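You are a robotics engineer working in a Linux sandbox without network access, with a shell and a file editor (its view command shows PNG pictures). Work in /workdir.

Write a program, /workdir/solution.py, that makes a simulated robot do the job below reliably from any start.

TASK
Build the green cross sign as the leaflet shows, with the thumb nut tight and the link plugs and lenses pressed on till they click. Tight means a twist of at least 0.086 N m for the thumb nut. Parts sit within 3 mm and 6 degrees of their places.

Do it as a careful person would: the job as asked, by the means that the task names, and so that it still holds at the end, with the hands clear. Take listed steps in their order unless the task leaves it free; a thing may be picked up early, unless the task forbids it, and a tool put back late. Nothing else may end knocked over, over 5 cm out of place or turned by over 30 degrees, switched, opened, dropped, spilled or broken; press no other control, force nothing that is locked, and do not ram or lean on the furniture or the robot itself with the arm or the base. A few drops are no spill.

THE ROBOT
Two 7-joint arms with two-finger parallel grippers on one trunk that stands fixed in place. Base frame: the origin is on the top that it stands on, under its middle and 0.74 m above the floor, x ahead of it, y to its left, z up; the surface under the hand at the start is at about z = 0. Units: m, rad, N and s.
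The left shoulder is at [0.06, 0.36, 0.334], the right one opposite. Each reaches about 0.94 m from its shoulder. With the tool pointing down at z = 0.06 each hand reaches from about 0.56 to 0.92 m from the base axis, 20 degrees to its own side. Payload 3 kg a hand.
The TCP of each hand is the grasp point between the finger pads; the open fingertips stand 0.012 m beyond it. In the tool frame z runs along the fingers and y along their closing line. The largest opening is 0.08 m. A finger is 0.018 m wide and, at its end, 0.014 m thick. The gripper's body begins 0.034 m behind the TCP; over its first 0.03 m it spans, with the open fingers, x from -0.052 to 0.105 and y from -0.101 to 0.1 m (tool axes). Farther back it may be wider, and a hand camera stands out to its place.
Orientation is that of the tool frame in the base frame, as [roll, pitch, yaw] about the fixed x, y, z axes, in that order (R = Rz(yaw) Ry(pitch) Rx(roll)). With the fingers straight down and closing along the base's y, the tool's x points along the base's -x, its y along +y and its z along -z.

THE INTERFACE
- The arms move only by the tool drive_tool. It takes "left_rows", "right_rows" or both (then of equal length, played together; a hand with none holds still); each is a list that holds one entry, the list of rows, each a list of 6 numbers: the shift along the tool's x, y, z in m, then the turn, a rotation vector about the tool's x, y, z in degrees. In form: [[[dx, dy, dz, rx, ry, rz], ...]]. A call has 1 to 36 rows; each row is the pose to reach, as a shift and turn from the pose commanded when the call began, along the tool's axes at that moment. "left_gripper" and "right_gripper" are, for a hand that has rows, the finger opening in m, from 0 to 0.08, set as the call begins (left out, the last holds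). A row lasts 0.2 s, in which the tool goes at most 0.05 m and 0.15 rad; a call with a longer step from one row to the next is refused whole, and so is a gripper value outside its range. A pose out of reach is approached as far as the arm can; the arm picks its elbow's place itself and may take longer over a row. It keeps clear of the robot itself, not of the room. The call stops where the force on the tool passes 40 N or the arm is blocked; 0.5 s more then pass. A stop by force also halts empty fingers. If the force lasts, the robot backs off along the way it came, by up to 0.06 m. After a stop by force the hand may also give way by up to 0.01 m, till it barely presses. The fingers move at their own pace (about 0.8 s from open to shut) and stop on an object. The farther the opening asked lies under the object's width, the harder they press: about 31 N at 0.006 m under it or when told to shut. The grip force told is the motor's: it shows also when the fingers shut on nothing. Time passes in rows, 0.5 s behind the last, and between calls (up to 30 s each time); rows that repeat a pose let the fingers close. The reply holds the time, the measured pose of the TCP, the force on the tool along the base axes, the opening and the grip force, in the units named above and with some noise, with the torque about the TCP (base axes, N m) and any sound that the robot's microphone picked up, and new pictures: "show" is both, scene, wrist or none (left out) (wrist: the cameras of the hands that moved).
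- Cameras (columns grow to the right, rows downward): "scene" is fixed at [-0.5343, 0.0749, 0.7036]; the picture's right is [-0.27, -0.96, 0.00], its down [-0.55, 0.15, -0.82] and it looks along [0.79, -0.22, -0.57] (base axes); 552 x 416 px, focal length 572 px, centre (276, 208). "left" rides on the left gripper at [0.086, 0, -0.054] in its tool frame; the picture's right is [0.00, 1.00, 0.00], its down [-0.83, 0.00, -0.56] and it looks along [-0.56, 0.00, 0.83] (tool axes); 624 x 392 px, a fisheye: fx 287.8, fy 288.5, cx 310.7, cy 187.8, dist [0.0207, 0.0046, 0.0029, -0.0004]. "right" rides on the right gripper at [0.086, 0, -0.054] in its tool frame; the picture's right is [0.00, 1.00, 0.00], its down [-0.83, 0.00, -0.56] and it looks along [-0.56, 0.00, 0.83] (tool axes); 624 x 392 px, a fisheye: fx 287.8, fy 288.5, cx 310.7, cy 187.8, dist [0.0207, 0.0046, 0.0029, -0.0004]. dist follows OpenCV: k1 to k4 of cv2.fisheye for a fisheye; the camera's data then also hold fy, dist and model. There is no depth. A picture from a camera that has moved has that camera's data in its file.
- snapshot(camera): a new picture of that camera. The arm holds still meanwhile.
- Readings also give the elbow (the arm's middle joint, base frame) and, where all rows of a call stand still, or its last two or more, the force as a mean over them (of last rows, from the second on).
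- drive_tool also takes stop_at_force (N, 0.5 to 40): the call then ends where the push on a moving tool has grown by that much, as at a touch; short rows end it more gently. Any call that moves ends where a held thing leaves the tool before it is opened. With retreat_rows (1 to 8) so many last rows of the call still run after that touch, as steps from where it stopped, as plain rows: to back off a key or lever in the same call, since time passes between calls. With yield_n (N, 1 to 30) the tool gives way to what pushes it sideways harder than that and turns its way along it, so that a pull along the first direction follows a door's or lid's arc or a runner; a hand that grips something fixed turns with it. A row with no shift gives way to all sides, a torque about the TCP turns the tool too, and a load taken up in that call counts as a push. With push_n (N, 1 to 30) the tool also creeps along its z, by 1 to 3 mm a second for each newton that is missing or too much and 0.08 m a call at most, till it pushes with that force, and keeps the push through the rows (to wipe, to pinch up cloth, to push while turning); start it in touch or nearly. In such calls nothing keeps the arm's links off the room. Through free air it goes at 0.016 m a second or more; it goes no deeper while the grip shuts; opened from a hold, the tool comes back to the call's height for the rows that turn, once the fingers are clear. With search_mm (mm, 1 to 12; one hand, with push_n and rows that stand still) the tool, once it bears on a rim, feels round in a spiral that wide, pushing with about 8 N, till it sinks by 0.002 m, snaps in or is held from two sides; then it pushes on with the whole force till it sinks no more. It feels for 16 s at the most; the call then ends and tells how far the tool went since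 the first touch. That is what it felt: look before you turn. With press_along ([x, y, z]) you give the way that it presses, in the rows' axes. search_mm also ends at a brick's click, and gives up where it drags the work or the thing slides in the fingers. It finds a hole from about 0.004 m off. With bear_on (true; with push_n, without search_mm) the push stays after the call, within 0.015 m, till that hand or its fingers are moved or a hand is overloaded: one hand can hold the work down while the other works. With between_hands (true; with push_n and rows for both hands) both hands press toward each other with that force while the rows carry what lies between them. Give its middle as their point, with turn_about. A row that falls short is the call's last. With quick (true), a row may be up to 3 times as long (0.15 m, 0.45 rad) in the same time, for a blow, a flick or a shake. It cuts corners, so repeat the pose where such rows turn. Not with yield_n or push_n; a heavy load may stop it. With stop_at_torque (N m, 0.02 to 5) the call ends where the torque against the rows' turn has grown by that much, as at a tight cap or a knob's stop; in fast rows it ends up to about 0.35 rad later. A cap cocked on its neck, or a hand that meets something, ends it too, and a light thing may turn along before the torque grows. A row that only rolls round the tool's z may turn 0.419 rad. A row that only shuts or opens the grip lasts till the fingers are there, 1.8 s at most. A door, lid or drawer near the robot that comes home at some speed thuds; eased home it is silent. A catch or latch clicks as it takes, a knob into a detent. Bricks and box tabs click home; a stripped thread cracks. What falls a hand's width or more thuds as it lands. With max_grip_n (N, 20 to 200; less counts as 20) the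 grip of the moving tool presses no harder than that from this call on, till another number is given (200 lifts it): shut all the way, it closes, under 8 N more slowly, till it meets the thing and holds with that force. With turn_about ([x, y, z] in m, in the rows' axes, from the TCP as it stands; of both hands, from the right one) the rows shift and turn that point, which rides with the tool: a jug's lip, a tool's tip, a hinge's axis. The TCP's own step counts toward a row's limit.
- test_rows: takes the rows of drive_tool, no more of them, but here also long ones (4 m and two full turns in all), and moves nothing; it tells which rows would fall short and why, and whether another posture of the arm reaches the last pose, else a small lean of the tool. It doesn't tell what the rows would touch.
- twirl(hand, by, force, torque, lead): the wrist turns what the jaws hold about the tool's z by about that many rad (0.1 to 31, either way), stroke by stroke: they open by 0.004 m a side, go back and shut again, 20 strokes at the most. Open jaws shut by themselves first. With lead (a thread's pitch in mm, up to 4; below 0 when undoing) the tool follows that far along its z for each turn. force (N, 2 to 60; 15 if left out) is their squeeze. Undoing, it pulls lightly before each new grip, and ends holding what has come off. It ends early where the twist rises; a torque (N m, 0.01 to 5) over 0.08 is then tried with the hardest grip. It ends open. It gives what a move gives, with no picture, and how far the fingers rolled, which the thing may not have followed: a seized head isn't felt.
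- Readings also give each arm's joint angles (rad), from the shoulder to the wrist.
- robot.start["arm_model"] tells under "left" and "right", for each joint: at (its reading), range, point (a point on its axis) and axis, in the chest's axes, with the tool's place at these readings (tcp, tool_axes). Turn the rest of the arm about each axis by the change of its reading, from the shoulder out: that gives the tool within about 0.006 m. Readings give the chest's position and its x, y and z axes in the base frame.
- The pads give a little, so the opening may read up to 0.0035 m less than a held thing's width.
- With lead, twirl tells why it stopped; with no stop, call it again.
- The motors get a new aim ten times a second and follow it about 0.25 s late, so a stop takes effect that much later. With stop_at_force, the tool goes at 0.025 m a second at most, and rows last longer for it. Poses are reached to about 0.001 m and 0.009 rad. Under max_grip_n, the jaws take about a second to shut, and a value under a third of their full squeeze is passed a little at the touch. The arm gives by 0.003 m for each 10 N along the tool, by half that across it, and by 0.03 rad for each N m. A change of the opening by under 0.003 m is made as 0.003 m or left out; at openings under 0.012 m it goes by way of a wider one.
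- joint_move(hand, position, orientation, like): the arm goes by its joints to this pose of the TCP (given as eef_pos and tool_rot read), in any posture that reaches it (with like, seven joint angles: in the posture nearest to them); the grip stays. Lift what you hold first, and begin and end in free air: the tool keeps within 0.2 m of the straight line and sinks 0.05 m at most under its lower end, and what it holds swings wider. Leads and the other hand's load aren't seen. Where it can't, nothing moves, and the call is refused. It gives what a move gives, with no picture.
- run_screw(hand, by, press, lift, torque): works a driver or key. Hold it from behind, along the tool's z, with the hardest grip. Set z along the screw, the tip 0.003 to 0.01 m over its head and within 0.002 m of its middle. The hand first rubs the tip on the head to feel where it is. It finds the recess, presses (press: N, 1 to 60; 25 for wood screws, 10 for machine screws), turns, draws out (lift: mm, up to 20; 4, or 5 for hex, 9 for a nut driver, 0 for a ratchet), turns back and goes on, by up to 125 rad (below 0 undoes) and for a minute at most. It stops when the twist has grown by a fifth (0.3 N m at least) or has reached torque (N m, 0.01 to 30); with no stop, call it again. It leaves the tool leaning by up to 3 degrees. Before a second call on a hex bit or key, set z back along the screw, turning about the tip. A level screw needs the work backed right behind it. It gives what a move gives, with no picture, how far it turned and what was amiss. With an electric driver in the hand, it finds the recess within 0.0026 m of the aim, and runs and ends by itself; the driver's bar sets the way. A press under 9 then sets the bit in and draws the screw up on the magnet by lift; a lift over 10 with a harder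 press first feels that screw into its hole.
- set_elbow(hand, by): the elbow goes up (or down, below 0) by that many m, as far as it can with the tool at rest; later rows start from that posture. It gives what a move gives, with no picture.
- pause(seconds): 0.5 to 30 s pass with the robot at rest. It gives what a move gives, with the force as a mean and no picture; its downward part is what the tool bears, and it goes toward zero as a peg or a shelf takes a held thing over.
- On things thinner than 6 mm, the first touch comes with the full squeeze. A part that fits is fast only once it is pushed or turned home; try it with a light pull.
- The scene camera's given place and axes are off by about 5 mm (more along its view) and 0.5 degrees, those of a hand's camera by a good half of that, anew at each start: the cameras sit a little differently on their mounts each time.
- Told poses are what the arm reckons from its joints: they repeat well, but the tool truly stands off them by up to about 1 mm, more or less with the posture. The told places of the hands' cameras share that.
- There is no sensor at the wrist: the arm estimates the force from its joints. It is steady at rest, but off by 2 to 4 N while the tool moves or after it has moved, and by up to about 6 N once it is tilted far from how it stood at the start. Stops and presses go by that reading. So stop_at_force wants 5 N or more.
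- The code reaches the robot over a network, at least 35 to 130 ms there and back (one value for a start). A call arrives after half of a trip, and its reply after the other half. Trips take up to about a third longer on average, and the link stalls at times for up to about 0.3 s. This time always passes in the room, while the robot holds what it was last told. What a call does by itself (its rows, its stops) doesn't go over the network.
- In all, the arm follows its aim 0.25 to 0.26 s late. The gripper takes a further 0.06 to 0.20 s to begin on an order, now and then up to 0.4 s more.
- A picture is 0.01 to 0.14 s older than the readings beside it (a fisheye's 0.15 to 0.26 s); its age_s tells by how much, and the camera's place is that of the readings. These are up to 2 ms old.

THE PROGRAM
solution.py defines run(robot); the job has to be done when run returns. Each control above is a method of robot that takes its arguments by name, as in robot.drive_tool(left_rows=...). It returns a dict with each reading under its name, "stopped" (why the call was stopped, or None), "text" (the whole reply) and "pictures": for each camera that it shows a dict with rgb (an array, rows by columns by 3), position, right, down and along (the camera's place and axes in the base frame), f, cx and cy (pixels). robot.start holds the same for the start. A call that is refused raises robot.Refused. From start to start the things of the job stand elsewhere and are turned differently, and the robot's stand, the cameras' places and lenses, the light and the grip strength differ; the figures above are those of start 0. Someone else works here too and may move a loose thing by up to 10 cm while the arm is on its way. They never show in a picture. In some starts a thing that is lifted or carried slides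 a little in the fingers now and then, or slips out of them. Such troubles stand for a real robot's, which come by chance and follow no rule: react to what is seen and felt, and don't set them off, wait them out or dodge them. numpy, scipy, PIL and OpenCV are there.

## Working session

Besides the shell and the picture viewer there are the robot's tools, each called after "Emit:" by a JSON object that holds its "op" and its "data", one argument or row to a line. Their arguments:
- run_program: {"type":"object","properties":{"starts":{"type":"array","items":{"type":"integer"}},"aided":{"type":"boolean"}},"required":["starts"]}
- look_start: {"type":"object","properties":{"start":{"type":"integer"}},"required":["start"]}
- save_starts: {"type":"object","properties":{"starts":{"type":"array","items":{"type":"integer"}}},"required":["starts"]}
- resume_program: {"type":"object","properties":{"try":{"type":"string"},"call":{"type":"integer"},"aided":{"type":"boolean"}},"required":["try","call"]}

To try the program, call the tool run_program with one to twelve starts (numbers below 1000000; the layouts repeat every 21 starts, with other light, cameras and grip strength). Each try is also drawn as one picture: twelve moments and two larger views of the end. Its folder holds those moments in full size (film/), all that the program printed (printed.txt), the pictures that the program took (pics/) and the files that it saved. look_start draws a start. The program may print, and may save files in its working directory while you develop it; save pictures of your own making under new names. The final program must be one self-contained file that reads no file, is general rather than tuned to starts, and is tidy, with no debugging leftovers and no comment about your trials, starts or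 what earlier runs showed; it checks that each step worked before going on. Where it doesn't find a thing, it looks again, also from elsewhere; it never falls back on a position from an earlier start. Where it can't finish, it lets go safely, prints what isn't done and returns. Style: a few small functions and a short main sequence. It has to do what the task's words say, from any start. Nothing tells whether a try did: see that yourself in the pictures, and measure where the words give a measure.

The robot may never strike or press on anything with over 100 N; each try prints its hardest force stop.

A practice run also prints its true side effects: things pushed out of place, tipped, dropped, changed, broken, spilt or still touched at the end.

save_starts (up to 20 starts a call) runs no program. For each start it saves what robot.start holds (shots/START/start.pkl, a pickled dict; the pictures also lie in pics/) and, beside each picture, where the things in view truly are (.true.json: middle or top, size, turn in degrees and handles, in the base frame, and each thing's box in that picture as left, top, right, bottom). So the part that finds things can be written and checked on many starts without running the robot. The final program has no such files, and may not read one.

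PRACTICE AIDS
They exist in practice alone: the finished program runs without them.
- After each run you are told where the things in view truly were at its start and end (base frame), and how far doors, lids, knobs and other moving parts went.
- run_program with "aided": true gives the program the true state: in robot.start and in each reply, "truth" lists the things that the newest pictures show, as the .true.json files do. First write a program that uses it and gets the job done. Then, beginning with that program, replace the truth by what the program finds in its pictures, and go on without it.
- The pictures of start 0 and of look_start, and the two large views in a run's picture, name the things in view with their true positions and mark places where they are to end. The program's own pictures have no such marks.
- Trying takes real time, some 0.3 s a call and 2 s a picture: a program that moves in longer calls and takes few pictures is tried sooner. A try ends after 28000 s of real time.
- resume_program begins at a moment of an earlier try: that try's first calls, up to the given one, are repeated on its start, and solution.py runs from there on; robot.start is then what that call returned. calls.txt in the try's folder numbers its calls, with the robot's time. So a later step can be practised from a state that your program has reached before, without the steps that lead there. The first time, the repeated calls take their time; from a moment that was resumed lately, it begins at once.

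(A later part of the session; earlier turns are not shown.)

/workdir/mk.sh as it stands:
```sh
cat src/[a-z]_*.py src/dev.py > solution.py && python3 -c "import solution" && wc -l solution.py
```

View /workdir/tmp/a.png

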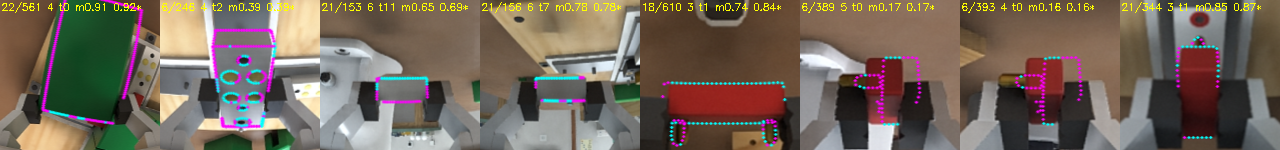

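```bash
cd /workdir && sh mk.sh && wc -l src/*.py && cat src/a_geom.py src/b_arm.py src/c_things.py
```

```text
1605 solution.py
  109 src/a_geom.py
  169 src/b_arm.py
  122 src/c_things.py
  213 src/d_vision.py
   42 src/dev.py
  225 src/e_bench.py
  125 src/f_cell.py
  219 src/g_plan.py
  381 src/h_skills.py
 1605 total
"""Builds the green cross sign: driver block, thumb nut, light modules, link plugs, lenses.

Poses are 4 x 4 matrices in the base frame, lengths in m and angles in rad, unless a name says otherwise.
"""
import itertools
from contextlib import contextmanager, suppress
from dataclasses import dataclass, replace
from functools import cached_property

import cv2
import numpy as np
from scipy import ndimage
from scipy.sparse.csgraph import dijkstra
from scipy.spatial.distance import cdist
from scipy.spatial.transform import Rotation

MM = 0.001
DEG = np.pi / 180


class Setback(Exception):
    """A step did not work; it may be tried again."""


class Mishap(Setback):
    """A part has got away near this place, and may now lie any way up."""

    def __init__(self, message, kind, place):
        super().__init__(message)
        self.kind, self.place = kind, place


# ---------------------------------------------------------------- geometry

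def shift(x=0.0, y=0.0, z=0.0):
    pose = np.eye(4)
    pose[:3, 3] = x, y, z
    return pose


def turn(axes, angles):
    pose = np.eye(4)
    pose[:3, :3] = Rotation.from_euler(axes, angles).as_matrix()
    return pose


def to_pose(step):
    """The pose of a shift and a rotation vector."""
    pose = shift(*step[:3])
    pose[:3, :3] = Rotation.from_rotvec(step[3:]).as_matrix()
    return pose


def step_between(a, b):
    """The shift and rotation vector from pose a to pose b, in the axes of a."""
    relative = inv(a) @ b
    return np.r_[relative[:3, 3], Rotation.from_matrix(relative[:3, :3]).as_rotvec()]


def near(a, b, distance, angle):
    step = step_between(a, b)
    return norm(step[:3]) < distance and norm(step[3:]) < angle


def apply(pose, points):
    return points @ np.swapaxes(pose[..., :3, :3], -1, -2) + pose[..., None, :3, 3]


def norm(vectors):
    return np.sqrt(np.einsum("...i,...i", vectors, vectors))


def unit(vectors):
    return vectors / (norm(vectors)[..., None] + 1e-12)


def line(a, b, stride=0.03):
    """Evenly spaced poses after a, up to b."""
    step = step_between(a, b)
    count = int(max(norm(step[:3]) / stride, norm(step[3:]) / 0.12)) + 1
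    return [a @ to_pose(step * i / count) for i in range(1, count + 1)]


def rod(a, b, radius):
    """Balls (x, y, z, radius) that fill a capsule."""
    a, b = np.array(a, float), np.array(b, float)
    count = int(np.ceil(norm(b - a) / radius * 1.2)) + 1
    return np.c_[np.linspace(a, b, count), np.full(count, radius)]


def moved(pose, balls):
    centres = apply(pose, balls[:, :3])
    return np.concatenate([centres, np.broadcast_to(balls[:, 3:], centres.shape[:-1] + (1,))], -1)


def gap_to_balls(balls, others):
    batches = np.array_split(balls.reshape(-1, 4), balls.size // 4000 + 1)
    gaps = [(cdist(batch[:, :3], others[:, :3]) - others[:, 3]).min(1) - batch[:, 3] for batch in batches]
    return np.concatenate(gaps).reshape(balls.shape[:-1])


def gap_to_box(balls, box):
    pose, size = box
    beyond = abs(apply(inv(pose), balls[..., :3])) - np.asarray(size) / 2
    return norm(np.maximum(beyond, 0)) + np.minimum(beyond.max(-1), 0) - balls[..., 3]


inv = np.linalg.inv
DOWN = turn("y", np.pi)


# ---------------------------------------------------------------- the robot

MAST = np.vstack([rod((0, 0, 0.015), (0, 0, 0.03), 0.05), rod((-0.15, -0.05, 0.72), (-0.15, 0.05, 0.72), 0.07),
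                  *[rod((-0.006, y, 0.1), (-0.138, y, 0.7), 0.026) for y in (-0.012, 0.012)],
                  *[rod((-0.08, y, 0.098), (0.058, y, 0.098), 0.018) for y in (-0.015, 0.015)]])
PALM = np.vstack([rod((0, -0.072, -0.069), (0, 0.072, -0.069), 0.033),
                  *[rod((x, -0.087, -0.048), (x, 0.087, -0.048), 0.015) for x in (-0.006, 0.006)],
                  rod((0, -0.065, -0.125), (0, 0.065, -0.125), 0.026),
                  rod((-0.033, 0, -0.07), (-0.033, 0, -0.06), 0.024),
                  rod((0.04, 0, -0.085), (0.095, 0, -0.063), 0.021)])
FINGER = np.vstack([*[rod((-0.006, y, z), (0.006, y, z), 0.0035) for y in (0.0035, 0.011) for z in (0.0085, 0.003, -0.003)],
                    *[rod((-0.005, y, z), (0.005, y, z), 0.0065) for y, z in ((0.009, -0.009), (0.015, -0.016), (0.021, -0.023), (0.021, -0.031))],
                    list(itertools.product((-0.008, 0.008), (0.001, 0.013), (0.011, 0.003), [0.001]))])


def hand_balls(opening, kind=None, grip=None):
    """The hand, and with a kind also the part that it holds; the grip is that part's pose in the tool frame."""
    finger = FINGER + [0, opening / 2, 0, 0]
    balls = [PALM, finger, finger * [1, -1, 1, 1]]
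    if kind:
        x, y, _ = kind.size / 2 - (radius := kind.size[2] / 2) * 0.8
        balls += [moved(grip, rod((-x, side, 0), (x, side, 0), radius)) for side in (-y, y)]
    return np.vstack(balls)


class Arm:
    """One arm: its kinematics, its latest readings and its controls."""

    def __init__(self, robot, side):
        self.robot, self.side = robot, side
        model, chest = robot.start["arm_model"][side], np.array(robot.start["chest position"])
        self.zero, self.limits = np.array(model["at"]), np.array(model["range"])
        self.points, self.axes = model["point"] + chest, unit(np.array(model["axis"]))
        self.tool = shift(*(model["tcp"] + chest))
        self.tool[:3, :3] = Rotation.from_matrix(np.transpose(model["tool_axes"])).as_matrix()
        self.shapes = self.link_shapes()
        self.mount, self.part, self.grip, self.clicked = np.eye(4), None, None, False
        self.read(robot.start)
        self.aim = self.pose

    def link_shapes(self):
        """Balls for the foot and the six links before the hand, in the posture of the arm model."""
        shoulder, _, upper, elbow, wrist, _, flange = self.points
        up, rise, out = np.array([0, 0, 1.0]), unit(upper - shoulder), self.tool[:3, 2]
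        fore = self.axes[4] * np.sign(self.axes[4] @ (wrist - elbow))
        a2, a4, a6 = self.axes[1::2]
        rods = [[(shoulder - 0.32 * up, shoulder - 0.32 * up - [0.08, 0, 0], 0.075),
                 *[(shoulder - [0, side * 0.078, 0.33], shoulder - [0.13, side * 0.055, 0.33], 0.019) for side in (-1, 1)],
                 (shoulder - 0.26 * up, shoulder - 0.27 * up - [0.06, 0, 0], 0.069),
                 (shoulder - 0.22 * up, shoulder - 0.14 * up, 0.06)],
                [(shoulder - 0.1 * up - 0.03 * a2, shoulder - 0.07 * a2, 0.06),
                 (shoulder - 0.03 * a2, shoulder + 0.03 * a2, 0.06)],
                [(shoulder + 0.07 * a2, shoulder + 0.1 * rise + 0.03 * a2, 0.06),
                 (shoulder + 0.14 * rise, shoulder + 0.23 * rise, 0.06)],
                [(upper - 0.06 * rise + 0.02 * a4, elbow + 0.06 * a4, 0.055),
                 (elbow - 0.02 * a4, elbow + 0.02 * a4, 0.055)],
                [(elbow - 0.06 * a4, wrist - 0.3 * fore - 0.01 * a4, 0.055),
                 (wrist - 0.27 * fore, wrist - 0.21 * fore, 0.056)],
                [(wrist - 0.2 * fore - 0.03 * a6, wrist - 0.13 * fore - 0.08 * a6, 0.04),
                 (wrist - 0.1 * fore - 0.085 * a6, wrist - 0.09 * a6, 0.037), (wrist - 0.08 * a6, wrist, 0.05)],
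                [(flange - 0.035 * out, flange - 0.15 * out, 0.048)]]
        return [np.vstack([rod(*r) for r in link]) for link in rods]

    def links(self, postures):
        """How the foot and each link have moved from the arm model, for each posture."""
        turns = Rotation.from_rotvec(((postures - self.zero)[..., None] * self.axes).reshape(-1, 3))
        turns = turns.as_matrix().reshape(-1, 7, 3, 3)
        frames = np.tile(np.eye(4), (len(turns), 8, 1, 1))
        frames[:, 1:, :3, :3] = turns
        frames[:, 1:, :3, 3] = self.points - (turns @ self.points[..., None])[..., 0]
        for i in range(1, 8):
            frames[:, i] = frames[:, i - 1] @ frames[:, i]
        return frames

    def balls(self, postures, hand=None):
        """For the foot, each link and the hand: its balls in each posture."""
        frames = self.links(postures)
        hand = hand_balls(self.width, self.part and self.part.kind, self.grip) if hand is None else hand
        return [moved(frames[:, i], shape) for i, shape in enumerate(self.shapes + [moved(self.tool, hand)])]

    def jacobian(self, postures):
        frames = self.links(postures)
        tool = frames[:, 7] @ self.tool
        axes = (frames[:, 1:, :3, :3] @ self.axes[..., None])[..., 0]
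        points = (frames[:, 1:, :3, :3] @ self.points[..., None])[..., 0] + frames[:, 1:, :3, 3]
        return tool, np.concatenate([np.cross(axes, tool[:, None, :3, 3] - points), 0.3 * axes], 2)

    def solve(self, pose, postures):
        """The postures next to the given ones that put the tool at the pose, and which of them get there."""
        for attempt in range(25):
            tool, slopes = self.jacobian(postures)
            twist = Rotation.from_matrix(pose[..., :3, :3] @ np.swapaxes(tool[:, :3, :3], 1, 2)).as_rotvec()
            error = np.c_[pose[..., :3, 3] - tool[:, :3, 3], 0.3 * twist]
            if abs(error).max() < 1e-4 or attempt > 12 and (norm(error) < 1e-4).sum() > 5:
                break
            damped = np.swapaxes(slopes, 1, 2) @ slopes + 1e-4 * np.eye(6)
            change = (slopes @ np.linalg.solve(damped, error[..., None]))[..., 0]
            change /= np.maximum(1, abs(change).max(1, keepdims=True) / 0.4)
            postures = np.clip(postures + change, *self.limits.T)
        return postures, norm(error) < 0.5 * MM

    def seeds(self, pose):
        """Postures of many kinds from which to solve for the pose."""
        way = pose[:3, 3] - 0.2 * pose[:3, 2] - self.points[0]
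        bearing = np.arctan2(way[1], way[0]) * self.axes[0, 2]
        return np.array([[bearing + swing, 0.4, -swing, 2.3, roll, 0.7, spin] for swing in (-1.3, -0.6, 0, 0.6, 1.3)
                         for roll in (-1.5, 0, 1.5) for spin in (-2.7, -0.8, 1.1)])

    def read(self, reply):
        self.pose = shift(*reply[f"{self.side}_eef_pos"]) @ turn("xyz", reply[f"{self.side}_tool_rot"])
        self.posture = np.array(reply[f"{self.side}_joint angles"])
        self.width = reply[f"{self.side}_width"]
        self.clicked |= any(sound in str(reply.get("heard")) for sound in ("snap", "click"))
        return reply

    def rows(self, poses):
        rows = [step_between(self.aim, pose) / [1, 1, 1, DEG, DEG, DEG] for pose in poses]
        return {f"{self.side}_rows": [np.array(rows).tolist()]}

    def drive(self, poses, opening=None, **options):
        if opening is not None:
            options[f"{self.side}_gripper"] = float(np.clip(opening, 0, 0.08))
        reply = self.read(self.robot.drive_tool(**self.rows(poses), **options))
        on_course = norm(self.pose[:3, 3] - poses[-1][:3, 3]) < 2 * MM
        self.aim = poses[-1] if on_course and not reply["stopped"] and "push_n" not in options else self.pose
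        self.check_load(reply)
        return reply

    def move(self, pose, stride=0.02):
        for _ in range(2):
            if self.drive(line(self.aim, pose, stride))["stopped"] or near(self.pose, pose, 3 * MM, 2 * DEG):
                break
        if not near(self.pose, pose, 6 * MM, 3 * DEG):
            raise Setback(f"the {self.side} hand did not get to {pose[:3, 3].round(2)}")

    def set_fingers(self, opening):
        self.drive([self.aim], opening)

    def joint_move(self, pose, posture):
        """Tells whether the robot took the order."""
        with suppress(self.robot.Refused):
            angles = Rotation.from_matrix(pose[:3, :3]).as_euler("xyz")
            reply = self.read(self.robot.joint_move(hand=self.side, position=pose[:3, 3].tolist(),
                                                    orientation=angles.tolist(), like=posture.tolist()))
            self.aim = self.pose if reply["stopped"] else pose
            self.check_load(reply)
            return True

    def swing(self, start, goal):
        """Goes from one posture to another and tells if it got there.

        It goes in pieces that are nearly straight, since for a wide arc the robot picks a way of its own.
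        """
        first, middle, pose = self.jacobian(np.linspace(start, goal, 3))[0]
        if norm((first + pose - 2 * middle)[:3, 3]) > 0.06 or not self.joint_move(pose, goal):
            if abs(goal - start).max() > 0.3:
                return self.swing(start, (start + goal) / 2) and self.swing((start + goal) / 2, goal)
            poses = line(self.aim, pose, 0.02)
            if "fall short" not in self.robot.test_rows(**self.rows(poses))["text"]:
                self.drive(poses)
        return near(self.pose, pose, 6 * MM, 3 * DEG) and abs(self.posture - goal).max() < 0.4

    def check_load(self, reply):
        if self.part and (self.width < 8 * MM or "left the tool" in str(reply["stopped"])):
            lost, self.part = self.part, None
            self.set_fingers(self.width + 0.01)
            raise Mishap(f"a {lost.kind.name} slipped out of the fingers", lost.kind, self.pose[:3, 3])


# ---------------------------------------------------------------- the things

AFAR = 0.6
LATTICE = np.stack(np.meshgrid(*[np.linspace(-0.5, 0.5, 15)] * 3), -1).reshape(-1, 3)


def solid(size, centre=(0, 0, 0)):
    """The corners of a cuboid that is given in mm."""
    return np.unique(np.array(list(itertools.product((-0.5, 0.5), repeat=3))) * size + centre, axis=0) * MM


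def rounded(size, radius):
    """Points round a cuboid with rounded edges that is given in mm."""
    ball = unit(np.array(list(itertools.product((-1, 0, 1), repeat=3)))) * radius * MM
    return (solid(np.array(size) - 2 * radius)[:, None] + ball).reshape(-1, 3)


def disc(diameter, x, y, *heights):
    """Points round a level disc or an upright cylinder that is given in mm."""
    return np.array([(x + diameter / 2 * np.cos(a), y + diameter / 2 * np.sin(a), z)
                     for a in np.arange(16) * np.pi / 8 for z in heights]) * MM


def quarter_turns(count=4):
    return [turn("z", 2 * np.pi * i / count) for i in range(count)]


def fourfold(tint, points):
    return [(tint, apply(quarter, points)) for quarter in quarter_turns()]


def lens_body(length):
    return [("green", np.vstack([solid((length, 54, 39.5), (0, 0, -1.25)), solid((length - 5, 49, 0), (0, 0, 21))])),
            ("dark", solid((length - 4, 50, 0), (0, 0, -21))), (None, solid((length - 4, 50, 0), (0, 0, 18)))]


@dataclass(eq=False)
class Kind:
    """A kind of thing, about its middle: z is up and x points away from the stud once it is fitted."""
    name: str
    size: np.ndarray
    symmetry: int
    shapes: list

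    @property
    def mark(self):
        """The tint by which it stands out."""
        return "white" if self is MODULE else self.shapes[0][0]

    @cached_property
    def body(self):
        """Points that fill the thing."""
        lattice = LATTICE[norm(LATTICE[:, :2]) < 0.51] if self is NUT else LATTICE
        return np.vstack([apply(box, lattice * size) for box, size in Part(self, np.eye(4)).boxes])


@dataclass(eq=False)
class Part:
    """A thing of the kit. Its lead is how many more votes it has for this way round than for any other."""
    kind: Kind
    pose: np.ndarray
    match: float = 1.0
    seen_from: float = AFAR
    lead: float = 0.0
    tumbled: bool = False
    fitted: bool = False
    misfits: int = 0

    @property
    def place(self):
        return self.pose[:3, 3]

    @property
    def credit(self):
        return 2 * self.fitted + self.tumbled + self.match

    @property
    def boxes(self):
        pins = [(self.pose @ shift(x, 0, -9.5 * MM), (4 * MM, 4 * MM, 9 * MM)) for x in (-14 * MM, 14 * MM)]
        return [(self.pose, self.kind.size)] + pins * (self.kind is PLUG)

    def turned_like(self, model):
        """Of the poses in which the part looks the same, the one next to the model."""
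        twins = [self.pose @ same for same in quarter_turns(self.kind.symmetry)]
        return min(twins, key=lambda twin: norm(step_between(model, twin)[3:]))

    def lies_at(self, pose):
        return near(self.turned_like(pose), pose, 8 * MM, 15 * DEG)


DRIVER = Kind("driver block", np.array([40, 40, 12]) * MM, 4,
              [("black", solid((40, 40, 12))), *fourfold("brass", disc(8.4, 14.5, 0, 6)),
               *[shape for z in (-6, 6) for shape in [(None, solid((40, 40, 0), (0, 0, z))), ("dark", disc(6.8, 0, 0, z)),
                                                      *fourfold("dark", disc(4.6, 13.5, 13.5, z))]]])
NUT = Kind("thumb nut", np.array([16, 16, 14]) * MM, 72,
           [("brass", disc(16, 0, 0, -7, 7)), *[("dark", disc(6.4, 0, 0, z)) for z in (-7, 7)]])
MODULE = Kind("light module", np.array([70, 26, 12]) * MM, 1,
              [("grey", solid((70, 26, 12))), *[("white", solid((70, 26, 0), (0, 0, z))) for z in (-6, 6)],
               ("red", disc(10.4, -28, 0, 6.3)), *[("dark", disc(5.6, x, 0, z)) for x in (-11, 27) for z in (-6, 6)],
               *[("yellow", disc(9, x, y, 6.3)) for x in (-0.5, 16.3) for y in (-6.2, 6.2)]])
PLUG = Kind("link plug", np.array([37, 12, 10]) * MM, 2,
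            [("red", rounded((37, 12, 10), 0.8)),
             *[(None, np.vstack([disc(3.8, x, 0, -6, -11), disc(2, x, 0, -13.3)])) for x in (-14, 14)]])
SQUARE_LENS = Kind("square lens", np.array([54, 54, 42]) * MM, 4,
                   [*lens_body(54), *fourfold("gap", solid((0, 18, 31), (-27, 0, -5.5)))])
LONG_LENS = Kind("long lens", np.array([84, 54, 42]) * MM, 1, [*lens_body(84), ("gap", solid((0, 18, 31), (-42, 0, -5.5)))])
PLUG_BLOCK = Kind("plug block", np.array([52, 144, 12]) * MM, 2,
                  [("wood", solid((52, 144, 12))), *[("dark", disc(5.6, x, y, 6)) for x in (-14, 14) for y in (-54, -18, 18, 54)]])
BOARD = Kind("base", np.array([270, 270, 12]) * MM, 4,
             [("grey", solid((232, 62, 4), (0, 0, 8))), ("grey", solid((62, 232, 4), (0, 0, 8))),
              *fourfold("dark", disc(8, 114.5, 114.5, 6.3))])
LEAFLET = Kind("leaflet", np.array([420, 4, 297]) * MM, 1, [("white", solid((420, 0, 297), (0, -2, 0)))])
RACK = Kind("rack of another kit", np.array([234, 58, 84]) * MM, 2, [("light", solid((226, 7, 0), (0, y, 42))) for y in (-22, 22)])
ON_ITS_STAND = shift(z=5 * MM) @ turn("x", -30 * DEG) @ shift(0, 2 * MM, 148.5 * MM)
KIT = {DRIVER: 1, NUT: 1, MODULE: 4, PLUG: 4, SQUARE_LENS: 1, LONG_LENS: 4}
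CLICKING = PLUG, SQUARE_LENS, LONG_LENS
SEATS = {DRIVER: (0, 22), NUT: (0, 35), MODULE: (70.5, 22), PLUG: (28.5, 34), SQUARE_LENS: (0, 32), LONG_LENS: (70.5, 32)}
FLIPS_FROM_END_SIDE_BACK = {DRIVER: (1, 1, 2), NUT: (1, 1, 2), MODULE: (2, 1, 2), PLUG: (1, 0, 1),
                            SQUARE_LENS: (1, 1, 2), LONG_LENS: (1, 2, 2)}
CUBE_TURNS = [to_pose(np.r_[0, 0, 0, vector]).round() for vector in Rotation.create_group("O").as_rotvec()]
```

```bash
cd /workdir && cat src/d_vision.py src/e_bench.py
```

```text
# ---------------------------------------------------------------- seeing

def ramp(values, low, high):
    return np.clip((values - low) / (high - low), 0, 1)


def tints(rgb):
    """For each colour that matters, how well each pixel has it."""
    r, g, b = np.moveaxis(np.log(rgb + 4), 2, 0)
    yellow = 2 * g - r - b
    for _ in range(2):
        yellow -= np.median(yellow[(abs(yellow) < 0.12) & (g > 3)])
    table = float(np.median(np.append((r - b)[(abs(yellow) < 0.06) & (abs(r - b - 0.56) < 0.22) & (g < 4.8)], 0.5)))
    found = {"green": ramp(np.minimum(g - r, g - b), 0.1, 0.35), "yellow": g - b,
             "red": np.maximum(ramp(r - g, 0.45, 0.9), ramp(np.minimum(-yellow, r - g), 0.06, 0.22) * ramp(g, 3.6, 4.2)),
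             "grey": ramp(abs(r - b), table - 0.1, table - 0.33),
             "wood": ramp(yellow + ramp(g, 5.1, 6.5), 0.05, 0.13) * (r > g - 0.1)}
    return {**found, "any": np.clip(sum(found.values()), 0, 1), "dark": -g, "light": ramp(g - cv2.GaussianBlur(g, (0, 0), 6), -0.2, 0.4),
            "white": found["grey"] * ramp(g, 4.2, 4.9), "black": found["grey"] * ramp(g, 4.7, 4.2),
            "brass": ramp(g - b, 0.3, 0.75) * (r > g - 0.1), "gap": 1 - found["green"] * ramp(g, 2.4, 3.4)}


class View:
    """A picture of a hand camera. The balls are those of the robot, which hides what lies behind them."""

    def __init__(self, arm, picture, balls):
        self.arm, self.told = arm, shift(*picture["position"])
        axes = np.transpose([picture["right"], picture["down"], picture["along"]])
        self.told[:3, :3] = Rotation.from_matrix(axes).as_matrix()
        self.focal, self.centre = np.array([picture["f"], picture["fy"]]), np.array([picture["cx"], picture["cy"]])
        self.distortion = [*picture["dist"][::-1], 1]
        self.rgb = cv2.GaussianBlur(picture["rgb"].astype(np.float32), (0, 0), 0.8)
        self.tints = tints(self.rgb)
        self.free = np.zeros(self.rgb.shape[:2], np.float32)
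        self.free[3:-3, 3:-3] = 9
        self.free *= norm(np.indices(self.free.shape).T[..., ::-1] - self.centre).T < 1.07 * self.focal[0]
        distances = norm(balls[:, :3] - self.eye)
        for i in np.argsort(-distances):
            middle = self.project(balls[i:i + 1, :3])[0]
            if norm(middle - self.centre) < 1.3 * self.focal[0] and distances[i] > 1.5 * balls[i, 3]:
                radius = self.focal[0] * np.arcsin(balls[i, 3] / distances[i]) + 4
                cv2.circle(self.free, middle.round().astype(int).tolist(), int(radius), distances[i] - balls[i, 3], -1)

    @property
    def pose(self):
        return self.told @ self.arm.mount

    @property
    def eye(self):
        return self.pose[:3, 3]

    def remoteness(self, pose):
        """The distance to a place on the table; it counts the more, the flatter the place is seen."""
        return norm(pose[:3, 3] - self.eye) ** 2 / self.eye[2]

    def pixels(self, rays):
        aside = np.hypot(rays[..., 0], rays[..., 1]) + 1e-12
        angle = np.arctan2(aside, rays[..., 2])
        return self.centre + self.focal * rays[..., :2] * (angle * np.polyval(self.distortion, angle ** 2) / aside)[..., None]

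    def project(self, points):
        return self.pixels(apply(inv(self.pose), points))

    def sees(self, points, boxes=()):
        """Which points lie in the picture with neither the robot nor one of the boxes in front of them."""
        seen = sample(self.free, self.project(points), cv2.INTER_NEAREST) > norm(points - self.eye)
        for pose, size in boxes:
            eye, half = apply(inv(pose), self.eye), np.asarray(size) / 2 - 0.3 * MM
            rays = apply(inv(pose), points) - eye + 1e-12
            middle, reach = -eye / rays, half / abs(rays)
            seen &= np.maximum((middle - reach).max(-1), 0) > np.minimum((middle + reach).min(-1), 1)
        return seen


def sample(image, pixels, how=cv2.INTER_LINEAR):
    places = pixels.reshape(len(pixels), -1, 2).astype(np.float32)
    return cv2.remap(image, places, None, how).reshape(pixels.shape[:-1] + image.shape[2:])


def outline(view, corners):
    """Points along the outline of a convex shape as the view has it, and the outward way there in the picture."""
    rays = corners - view.eye
    facing = Rotation.align_vectors([[0, 0, 1]], [rays.mean(0)])[0].apply(rays)
    rim = corners[cv2.convexHull((1000 * facing[:, :2] / facing[:, 2:]).astype(np.float32), returnPoints=False)[:, 0]]
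    rim = np.vstack([rim, rim[:1]])
    run = np.r_[0, np.cumsum(norm(np.diff(view.project(rim), axis=0)))]
    marks = (np.arange(count := int(run[-1] / 4) + 1) + 0.5) * run[-1] / count
    behind, points, ahead = [np.stack([np.interp(marks + lead, run, axis) for axis in rim.T], 1) for lead in (-1, 0, 1)]
    return points, unit(view.project(ahead) - view.project(behind))[:, ::-1] * [1, -1]


def edge_offsets(view, tint, pixels, outward, reach):
    """How many pixels outward the tint ends at each of the pixels; NaN where it has no edge within reach."""
    steps = np.arange(-reach - 2.5, reach + 2.6, 0.5)
    across = pixels[:, None] + outward[:, None] * steps[:, None]
    colour, steps = sample(view.rgb, across), steps[4:-4]
    shade = sample(view.tints[tint], across) if tint else 0.6 * np.log(colour + 20)
    drop, slope = shade[:, :-8] - shade[:, 8:], norm(colour[:, 3:-5] - colour[:, 5:-3])
    drop = drop if tint else norm(drop)
    before, here, after = slope[:, :-2], slope[:, 1:-1], slope[:, 2:]
    offsets = steps[1:-1] + 0.25 * (before - after) / np.minimum(before - 2 * here + after, -1e-6)
    merit = drop[:, 1:-1] * (drop[:, 1:-1] > 0.18) * (here > before) * (here >= after) / (1 + (steps[1:-1] / reach) ** 2)
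    return np.where(merit.max(1) > 0, offsets[np.arange(len(pixels)), merit.argmax(1)], np.nan)


def edges(view, kind, pose, reach, boxes=()):
    """The outline points of a thing that are in sight, the outward ways, the offsets of the edges, the share in sight."""
    found, share = [], None
    for tint, corners in kind.shapes:
        points, outward = outline(view, apply(pose, corners))
        seen = view.sees(points, [*boxes, (pose, kind.size)] if found else boxes)
        if kind in (SQUARE_LENS, LONG_LENS) and pose[2, 2] < 0.5:
            seen |= view.sees(points, boxes) & ~view.sees(points, [(pose @ shift(z=-0.022), kind.size - [0.004, 0.004, 0.041])])
        seen &= min(cv2.minAreaRect(view.project(points).astype(np.float32))[1]) > 2
        share = share if found else seen.mean()
        found.append(np.c_[points, outward, edge_offsets(view, tint, view.project(points), outward, reach)][seen])
    found = np.vstack(found)
    return found[:, :3], found[:, 3:5], found[:, 5], share


def shortfall(view, to_camera, points, outward, offsets):
    """By how many pixels the outline points miss their edges when they are brought to the camera in this way."""
    gone = view.pixels(apply(to_camera, points)) - view.project(points)
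    return ((gone * outward).sum(1) - offsets)[np.isfinite(offsets)]


def best_change(misses, so_far, spread, scale):
    """The change of the unknowns that makes the misses (pixels) small; stray misses count little."""
    now = misses(np.zeros(len(spread)))
    slopes = np.stack([(misses(1e-6 * nudge) - now) / 1e-6 for nudge in np.eye(len(spread))], 1)
    change = np.zeros(len(spread))
    for width in np.geomspace(3 * scale, scale, 8):
        weighted = slopes.T / (1 + ((now + slopes @ change) / width) ** 2) ** 2
        change = -np.linalg.solve(weighted @ slopes + np.diag(spread ** -2.0), weighted @ now + so_far / spread ** 2)
    return change


def fit(views, kind, pose, spread, boxes=(), axes=np.eye(3), reaches=(8, 4, 2)):
    """Moves the pose till the thing's outlines lie on edges. The spread (mm, degrees) is its freedom along the axes."""
    spread, so_far, frame = np.array(spread) * [MM, MM, MM, DEG, DEG, DEG], np.zeros(6), pose.copy()
    frame[:3, :3] = axes
    for reach in reaches:
        found = [(view, *edges(view, kind, pose, reach, boxes)[:3]) for view in views]

        def misses(change):
            motion = frame @ to_pose(change) @ inv(frame)
            return np.concatenate([shortfall(view, inv(view.pose) @ motion, *rest) for view, *rest in found])

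        change = best_change(misses, so_far, spread, 0.3 * reach)
        pose, so_far = frame @ to_pose(change) @ inv(frame) @ pose, so_far + change
    return pose


def calibrate(arms, views, base):
    """Finds how the cameras sit on the hands, and with that the pose of the base, from views of it."""
    spread = np.array([10, 10, 0.01, 0.01, 0.01, 50] + [3, 3, 3, 6, 6, 6] * 2) * MM
    so_far = np.concatenate([np.zeros(6)] + [step_between(np.eye(4), arm.mount) for arm in arms])
    for reach in (20, 12, 6, 3, 2):
        found = [(view, *edges(view, BOARD, base, reach)[:3]) for view in views]

        def misses(change):
            motion, slips = base @ to_pose(change[:6]) @ inv(base), dict(zip(arms, change[6:].reshape(2, 6)))
            return np.concatenate([shortfall(view, to_pose(-slips[view.arm]) @ inv(view.pose) @ motion, *rest)
                                   for view, *rest in found])

        change = best_change(misses, so_far, spread, 0.5 * reach)
        base, so_far = base @ to_pose(change[:6]), so_far + change
        for arm, slip in zip(arms, change[6:].reshape(2, 6)):
            arm.mount = arm.mount @ to_pose(slip)
    return base


def agreement(view, kind, pose, boxes=()):
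    """The share of a thing's outlines that the picture bears out, the votes for it, and the share that is in sight."""
    *_, offsets, share = edges(view, kind, pose, 2, boxes)
    hits = (abs(offsets) < 1.2).sum()
    return hits / (len(offsets) + 1), hits - 0.3 * len(offsets), share


def ground_grid(centre, half, cell):
    steps = np.arange(-round(half / cell), round(half / cell) + 1) * cell
    return np.stack(np.meshgrid(centre[0] + steps, centre[1] + steps, [0.0], indexing="ij"), -1)[:, :, 0]


def ground_map(views, tint, grid, heights):
    """Seen from above: where a column can stand that has the tint at all these heights in all views."""
    ground = np.full(grid.shape[:2], np.nan)
    for view, height in itertools.product(views, heights):
        points = grid + [0, 0, height]
        pixels = view.project(points)
        seen = sample(view.free, pixels, cv2.INTER_NEAREST) > norm(points - view.eye)
        ground = np.fmin(ground, cv2.GaussianBlur(np.where(seen, sample(view.tints[tint], pixels), np.nan), (3, 3), 0))
    return np.nan_to_num(ground)


def matches(ground, grid, inside, around, yaws, least):
    """Poses with their scores where the map is full within the inside rectangles (x, y, length, width) and empty around."""
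    cell = grid[1, 0, 0] - grid[0, 0, 0]
    local, scores = ground_grid((0, 0), norm(np.array(around[2:])) / 2 + norm(np.array(around[:2])), cell), []
    for yaw in yaws:
        *inner, outer = [ramp((abs(apply(turn("z", -yaw), local)[..., :2] - rect[:2]) - np.array(rect[2:]) / 2).max(-1),
                              cell / 2, -cell / 2) for rect in (*inside, around)]
        inner = np.max(inner, 0)
        scores.append(cv2.filter2D(ground, -1, inner / inner.sum() - (outer - inner) / (outer - inner).sum()))
    best, yaw = np.max(scores, 0), yaws[np.argmax(scores, 0)]
    poses = []
    while best.max() > least and len(poses) < 8:
        peak = np.unravel_index(best.argmax(), best.shape)
        poses.append((shift(*grid[peak]) @ turn("z", yaw[peak]), best[peak]))
        best[norm(grid - grid[peak]) < 0.6 * max(inside[0][2:])] = 0
    return poses


# ---------------------------------------------------------------- what stands where

SLIDING, TUMBLING = (8, 8, 0.01, 0.01, 0.01, 15), (8, 8, 8, 10, 10, 15)


def ways_to_lie(kind, extent):
    """The different turns in which a thing of this kind takes up that extent."""
    ways = []
    for way in CUBE_TURNS:
        known = any(np.allclose(way @ same, other) for same in quarter_turns(min(kind.symmetry, 4)) for other in ways)
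        if np.allclose(abs(way[:3, :3]) @ kind.size, extent, atol=2.5 * MM) and not known:
            ways.append(way)
    return ways


def resting(kind, way):
    """The pose of a thing that lies on the ground in this way."""
    return shift(z=abs(way[2, :3]) @ kind.size / 2) @ way


def flips_left(kind, pose):
    """How often a part that lies like this has to be tipped over before it can be taken for fitting."""
    return FLIPS_FROM_END_SIDE_BACK[kind][abs(pose[2, :3]).argmax()] * bool(pose[2, 2] < abs(pose[2, :2]).max())


def squared(pose, direction):
    """The pose turned about its middle till one of its faces looks in that direction."""
    face = max([*pose[:3, :3].T, *-pose[:3, :3].T], key=lambda normal: normal @ direction)
    return to_pose(np.r_[pose[:3, 3], Rotation.align_vectors([direction], [face])[0].as_rotvec()]) @ shift(*-pose[:3, 3]) @ pose


class Bench:
    """All that is known of the things on the table."""

    def __init__(self):
        self.base = self.leaflet = self.block = self.rack = None
        self.fixtures, self.parts = [(shift(0.8, 0, 0.14), (1, 2, 0.28))], []

    def boxes(self, but=None):
        return self.fixtures + [box for part in self.parts if part is not but for box in part.boxes]

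    def floor(self, points):
        """The height of what a part lies on at these points."""
        decks = [(self.base, BOARD.size)] + [(self.base @ quarter @ shift(z=11 * MM), (0.218, 0.047, 8 * MM))
                                             for quarter in quarter_turns()[:2]]
        decks += [(self.block, PLUG_BLOCK.size)] * (self.block is not None)
        return np.max([(abs(apply(inv(pose), points)[..., :2]) < np.array(size[:2]) / 2).all(-1) * (pose[2, 3] + size[2] / 2)
                       for pose, size in decks], 0)

    def settled(self, kind, pose):
        """The pose in which a part comes to rest that is let go like this."""
        way = squared(shift(*-pose[:3, 3]) @ pose, (0, 0, 1))
        return shift(*pose[:2, 3], self.floor(pose[None, :3, 3])[0]) @ resting(kind, way)

    def find_fixtures(self, views):
        grid = ground_grid((0.42, -0.22), 0.54, 3 * MM)
        anything, level = ground_map(views, "any", grid, [0.01]), (10, 10, 0.01, 0.01, 0.01, 3)

        def best(kind, feet, lift):
            poses = [fit(views, kind, foot @ lift, level) for foot, _ in feet]
            votes = [sum(agreement(view, kind, pose)[1] for view in views) for pose in poses]
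            return poses[np.argmax(votes)] if poses else None

        if self.base is None:
            bars = [(0, 0, 0.232, 0.062), (0, 0, 0.062, 0.232)]
            self.base = best(BOARD, matches(ground_map(views, "grey", grid, [0.016]), grid, bars, (0, 0, *BOARD.size[:2]),
                                            np.arange(0, 90, 3) * DEG, 0.45), shift(z=6 * MM))
        self.leaflet = best(LEAFLET, matches(anything, grid, [(0, 0.04, 0.42, 0.08)], (0, 0.0325, 0.46, 0.095),
                                             np.arange(-150, -9, 3) * DEG, 0.45), ON_ITS_STAND)
        self.block = best(PLUG_BLOCK, matches(anything, grid, [(0, 0, 0.052, 0.144)], (0, 0, 0.072, 0.164),
                                              np.arange(0, 180, 5) * DEG, 0.4), shift(z=6 * MM))
        if self.base is None or self.leaflet is None:
            raise Setback("the base and the leaflet are not both in sight")
        edges_on_top = np.mean([ground_map([view], "light", grid, RACK.size[2:]) for view in views if view.eye[2] > 0.3], 0)
        self.rack = best(RACK, matches(edges_on_top, grid, [(0, y, 0.226, 0.009) for y in (-0.022, 0.022)],
                                       (0, 0, 0.25, 0.08), np.arange(-180, 0, 1.5) * DEG, 0.06), shift(z=RACK.size[2] / 2))
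        self.list_fixtures()

    def list_fixtures(self):
        prop = self.leaflet @ inv(ON_ITS_STAND) @ shift(0, 0.17, 0.13), (0.42, 0.05, 0.26)
        stud = self.base @ shift(z=0.022), (0.006, 0.006, 0.032)
        self.fixtures = [(self.base, BOARD.size), (self.leaflet, LEAFLET.size), prop, stud]
        for quarter in quarter_turns():
            self.fixtures += [(self.base @ quarter @ shift(0.065, 0, 0.004), (0.13, 0.062, 0.012)),
                              (self.base @ quarter @ shift(0.055, 0, 0.009), (0.11, 0.047, 0.012)),
                              (self.base @ quarter @ shift(0.0785, 0, 0.015), (0.043, 0.005, 0.018))]
        self.fixtures += [(self.block, PLUG_BLOCK.size)] * (self.block is not None)
        if self.rack is not None:
            self.fixtures += [(self.rack @ shift(0, 0.025), RACK.size + [0, 0.05, 0.004]),
                              (self.rack @ shift(0, 0, -0.025), (0.172, 0.096, 0.032)),
                              (self.rack @ shift(0, 0.1, -0.025), (0.34, 0.2, 0.032))]

    def gaps(self, balls, but=None):
        """How far each ball is from the table and from all that stands on it."""
        flat = balls.reshape(-1, 4)
        low, high = (flat[:, :3] - flat[:, 3:]).min(0), (flat[:, :3] + flat[:, 3:]).max(0)
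        near = [(pose, size) for pose, size in self.boxes(but)
                if norm(pose[:3, 3].clip(low, high) - pose[:3, 3]) < 0.8 * max(size) + 0.03]
        gaps = [flat[:, 2] - flat[:, 3]] + [gap_to_box(flat, box) for box in near]
        return np.min(gaps, 0).reshape(balls.shape[:-1])

    def loose(self, kind):
        return [part for part in self.parts if part.kind is kind and not part.fitted]

    def wanted(self, kind):
        return KIT[kind] - sum(part.kind is kind and part.fitted for part in self.parts)

    def free_seats(self, newcomer):
        radius, height = np.array(SEATS[kind := newcomer.kind]) * MM
        seats = [self.base @ quarter @ shift(radius, 0, height) for quarter in quarter_turns()[:KIT[kind]]]
        taken = [part.place for part in self.parts if part.fitted and part.kind is kind]
        taken += [point for part in self.loose(kind) if part is not newcomer for point in apply(part.pose, part.kind.body)]
        return [seat for seat in seats if all(gap_to_box(np.insert(np.reshape(taken, (-1, 3)), 3, 0, 1), (seat, kind.size)) > 0)]

    def lying(self, view, kind, extent, foot):
        """The part of this kind that agrees best with the picture where something of that extent stands."""
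        boxes = self.fixtures + [part.boxes[0] for part in self.parts if part.fitted]
        ways = [way for way in ways_to_lie(kind, extent)
                if (way[2, 2] < 1 or foot[2, 3] > 0.01 if kind is PLUG else way[2, 2] == 1)]
        poses = [fit([view], kind, foot @ resting(kind, way), SLIDING, boxes, reaches=(5, 2)) for way in ways]
        verdicts = [agreement(view, kind, pose, boxes) for pose in poses]
        votes = [votes + 2 * way[2, 2] + sum(old.lead for old in self.loose(kind) if old.lies_at(pose))
                 for (_, votes, _), way, pose in zip(verdicts, ways, poses)]
        match, _, share = verdicts[chosen := np.argmax(votes)]
        return Part(kind, poses[chosen], match * min(1, share / 0.7), view.remoteness(foot), np.ptp(sorted(votes)[-2:]))

    def spot(self, view, kind, extent):
        """The parts of this kind that the view shows lying with that extent."""
        height, tint, found = view.eye[2], kind.shapes[0][0], []
        grid = ground_grid(view.eye + 0.8 * height * view.pose[:3, 2], 0.06 + height, max(1.8 * MM, min(extent[:2]) / 14))
        grid[..., 2] = self.floor(grid)
        top = ground_map([view], kind.mark, grid, [extent[2]])
        ground = np.minimum(top, ground_map([view], tint, grid, [0.2 * extent[2]]) + 0.4 * (kind is MODULE))
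        ground = ndimage.grey_closing(ground, 1 if tint == "green" else 5)
        yaws = np.arange(0, 90 if extent[0] == extent[1] else 180, 6) * DEG
        for foot, score in matches(ground, grid, [(0, 0, *extent[:2])], (0, 0, *extent[:2] + 0.012), yaws, 0.25):
            if view.sees(foot[None, :3, 3] + [0, 0, extent[2]], self.fixtures)[0]:
                found.append(self.lying(view, kind, extent, foot))
                found[-1].match = np.sqrt(found[-1].match * score)
        return found

    def notice(self, view):
        """Brings the list of loose parts up to date with a picture."""
        found = [part for kind in KIT if self.wanted(kind) for part in self.spot(view, kind, kind.size) if part.match > 0.44]
        for old in [part for part in self.parts if not part.fitted]:
            again = next((new for new in found if new.kind is old.kind and norm(new.place - old.place) < 8 * MM), None)
            again = not old.tumbled and again
            if again and again.lies_at(old.pose) and again.seen_from * old.match > 1.2 * old.seen_from * again.match:
                again.match, old.lead = 0, again.lead
            elif again or not self.wanted(old.kind):
                old.match = 0
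            elif view.remoteness(old.pose) < min(1.2 * old.seen_from, AFAR):
                pose = fit([view], old.kind, old.pose, SLIDING, self.boxes(old), reaches=(10, 5, 2))
                match, _, share = agreement(view, old.kind, pose, self.boxes(old))
                if share > 0.7:
                    old.pose, old.match = pose, min(old.match, match) * (match > 0.35)
        candidates, self.parts = sorted(self.parts + found, key=lambda part: -part.credit), []
        for part in candidates:
            core = np.array([[*part.place, 0.3 * min(part.kind.size)]])
            if part.fitted or part.match and all(gap_to_box(core, other.boxes[0]) > 0 for other in self.parts):
                self.parts.append(part)

    def unexplained(self, view, kind):
        """The picture as 1 where it has this kind's tint, -1 where not, and 0 where a known thing accounts for the tint."""
        tint = kind.shapes[0][0]
        alike = [part.boxes[0] for part in self.parts if part.kind.shapes[0][0] == tint or tint not in ("green", "red")]
        room = np.ones_like(view.free)
        for pose, size in alike + [box for box in self.fixtures if box[1][2] > 0.03]:
            pixels = view.project(apply(pose, LATTICE[::7] * (np.array(size) + 3 * MM)))
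            if len(pixels := pixels[norm(pixels - view.centre) < 1.3 * view.focal[0]]):
                cv2.fillConvexPoly(room, cv2.convexHull(pixels.astype(np.int32)), 0)
        return np.minimum(2 * view.tints[kind.mark] - 1, room)

    def traces(self, views, kind, centre, half):
        """The places within that square where the views show the tint of this kind and no known thing, the plainest first."""
        thickness, cell = min(kind.size), max(3 * MM, min(kind.size) / 8)
        grid = ground_grid(centre, half, cell)
        grid[..., 2] = self.floor(grid) + thickness / 2
        grid = grid[:, :, None] + np.outer(np.arange(0, 0.05, 2 * cell), [0, 0, 1])
        total, count = 0, 1
        for view in views:
            seen = view.sees(grid)
            total, count = total + seen * sample(self.unexplained(view, kind), view.project(grid)), count + seen
        filled = np.maximum(total / count, 0)
        core, around = [ndimage.gaussian_filter(filled, (width / cell, width / cell, 0.5)) for width in (kind.size[1] / 3, kind.size[0] / 2)]
        scores = (core - around) * (1 - 4 * grid[..., 2])
        points, scores, places = grid[scores > 0.03], scores[scores > 0.03], []
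        scores *= self.gaps(np.insert(points, 3, 0, 1)) > 0 if len(points) else 0
        while scores.any() and len(places) < 3:
            places.append(points[scores.argmax()])
            scores[norm((points - places[-1])[:, :2]) < 0.02 + kind.size[0] / 2] = 0
        return places

    def identify(self, views, kind, place):
        """The part of this kind that lies about there, whichever way up."""
        boxes = [box for box in self.boxes() if gap_to_box(np.array([[*place, 0.1]]), box) < 0]

        def judged(shape, pose, spread, reaches=(5, 3, 2)):
            pose = fit(views, shape, pose, spread, boxes, reaches=reaches)
            match, votes, share = np.transpose([agreement(view, shape, pose, boxes) for view in views])
            gap = self.gaps(np.insert(apply(pose, kind.body[::7]), 3, 0, 1)).min()
            merit = votes.sum() * (1.15 if spread is SLIDING else 1) / (1 + min(1, (gap / 0.008) ** 2))
            return merit, match @ share / (share.sum() + 0.1), spread, pose

        def best(verdicts, count):
            return sorted(verdicts, key=lambda verdict: -verdict[0])[:count]

        plain, foot = replace(kind, shapes=kind.shapes[:3 if kind is MODULE else 1]), shift(*place[:2], self.floor(place[None])[0])
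        starts = [foot @ yaw @ resting(kind, way) @ shift(along) for way in (np.eye(4), turn("x", np.pi / 2), turn("y", np.pi / 2))
                  for yaw in quarter_turns(16)[:8] for along in {0, 0.4 * np.ptp(kind.size[:2]), -0.4 * np.ptp(kind.size[:2])}]
        flat = best([judged(plain, start, SLIDING, (20, 12, 6, 3)) for start in starts], 6)
        starts = [shift(z=lift) @ pose for *_, pose in flat for lift in (0.002, 0.012, 0.03)]
        starts += [to_pose(np.r_[place, vector]) for vector in Rotation.random(30, 0).as_rotvec()]
        leaning = best([judged(plain, start, TUMBLING, (24, 16, 10, 6, 3)) for start in starts], 4)
        leaning = best([judged(plain, pose, TUMBLING, (14, 10, 6, 3)) for *_, pose in leaning], 2)
        fine = best([judged(kind, pose @ way, spread) for *_, spread, pose in flat[:2] + leaning
                     for way in ways_to_lie(kind, kind.size)], None)
        votes, match, spread, pose = fine[0]
        if kind is NUT:
            pose = max((pose @ end @ same for end in (DOWN, np.eye(4)) for same in quarter_turns(72)), key=lambda twin: twin[2, 0] + twin[2, 2])
        part = Part(kind, pose, match * (votes > 0), tumbled=spread is TUMBLING or flips_left(kind, pose) > 0)
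        part.lead = votes - max([0] + [others for others, *_, pose in fine if not part.lies_at(pose)])
        return part
```

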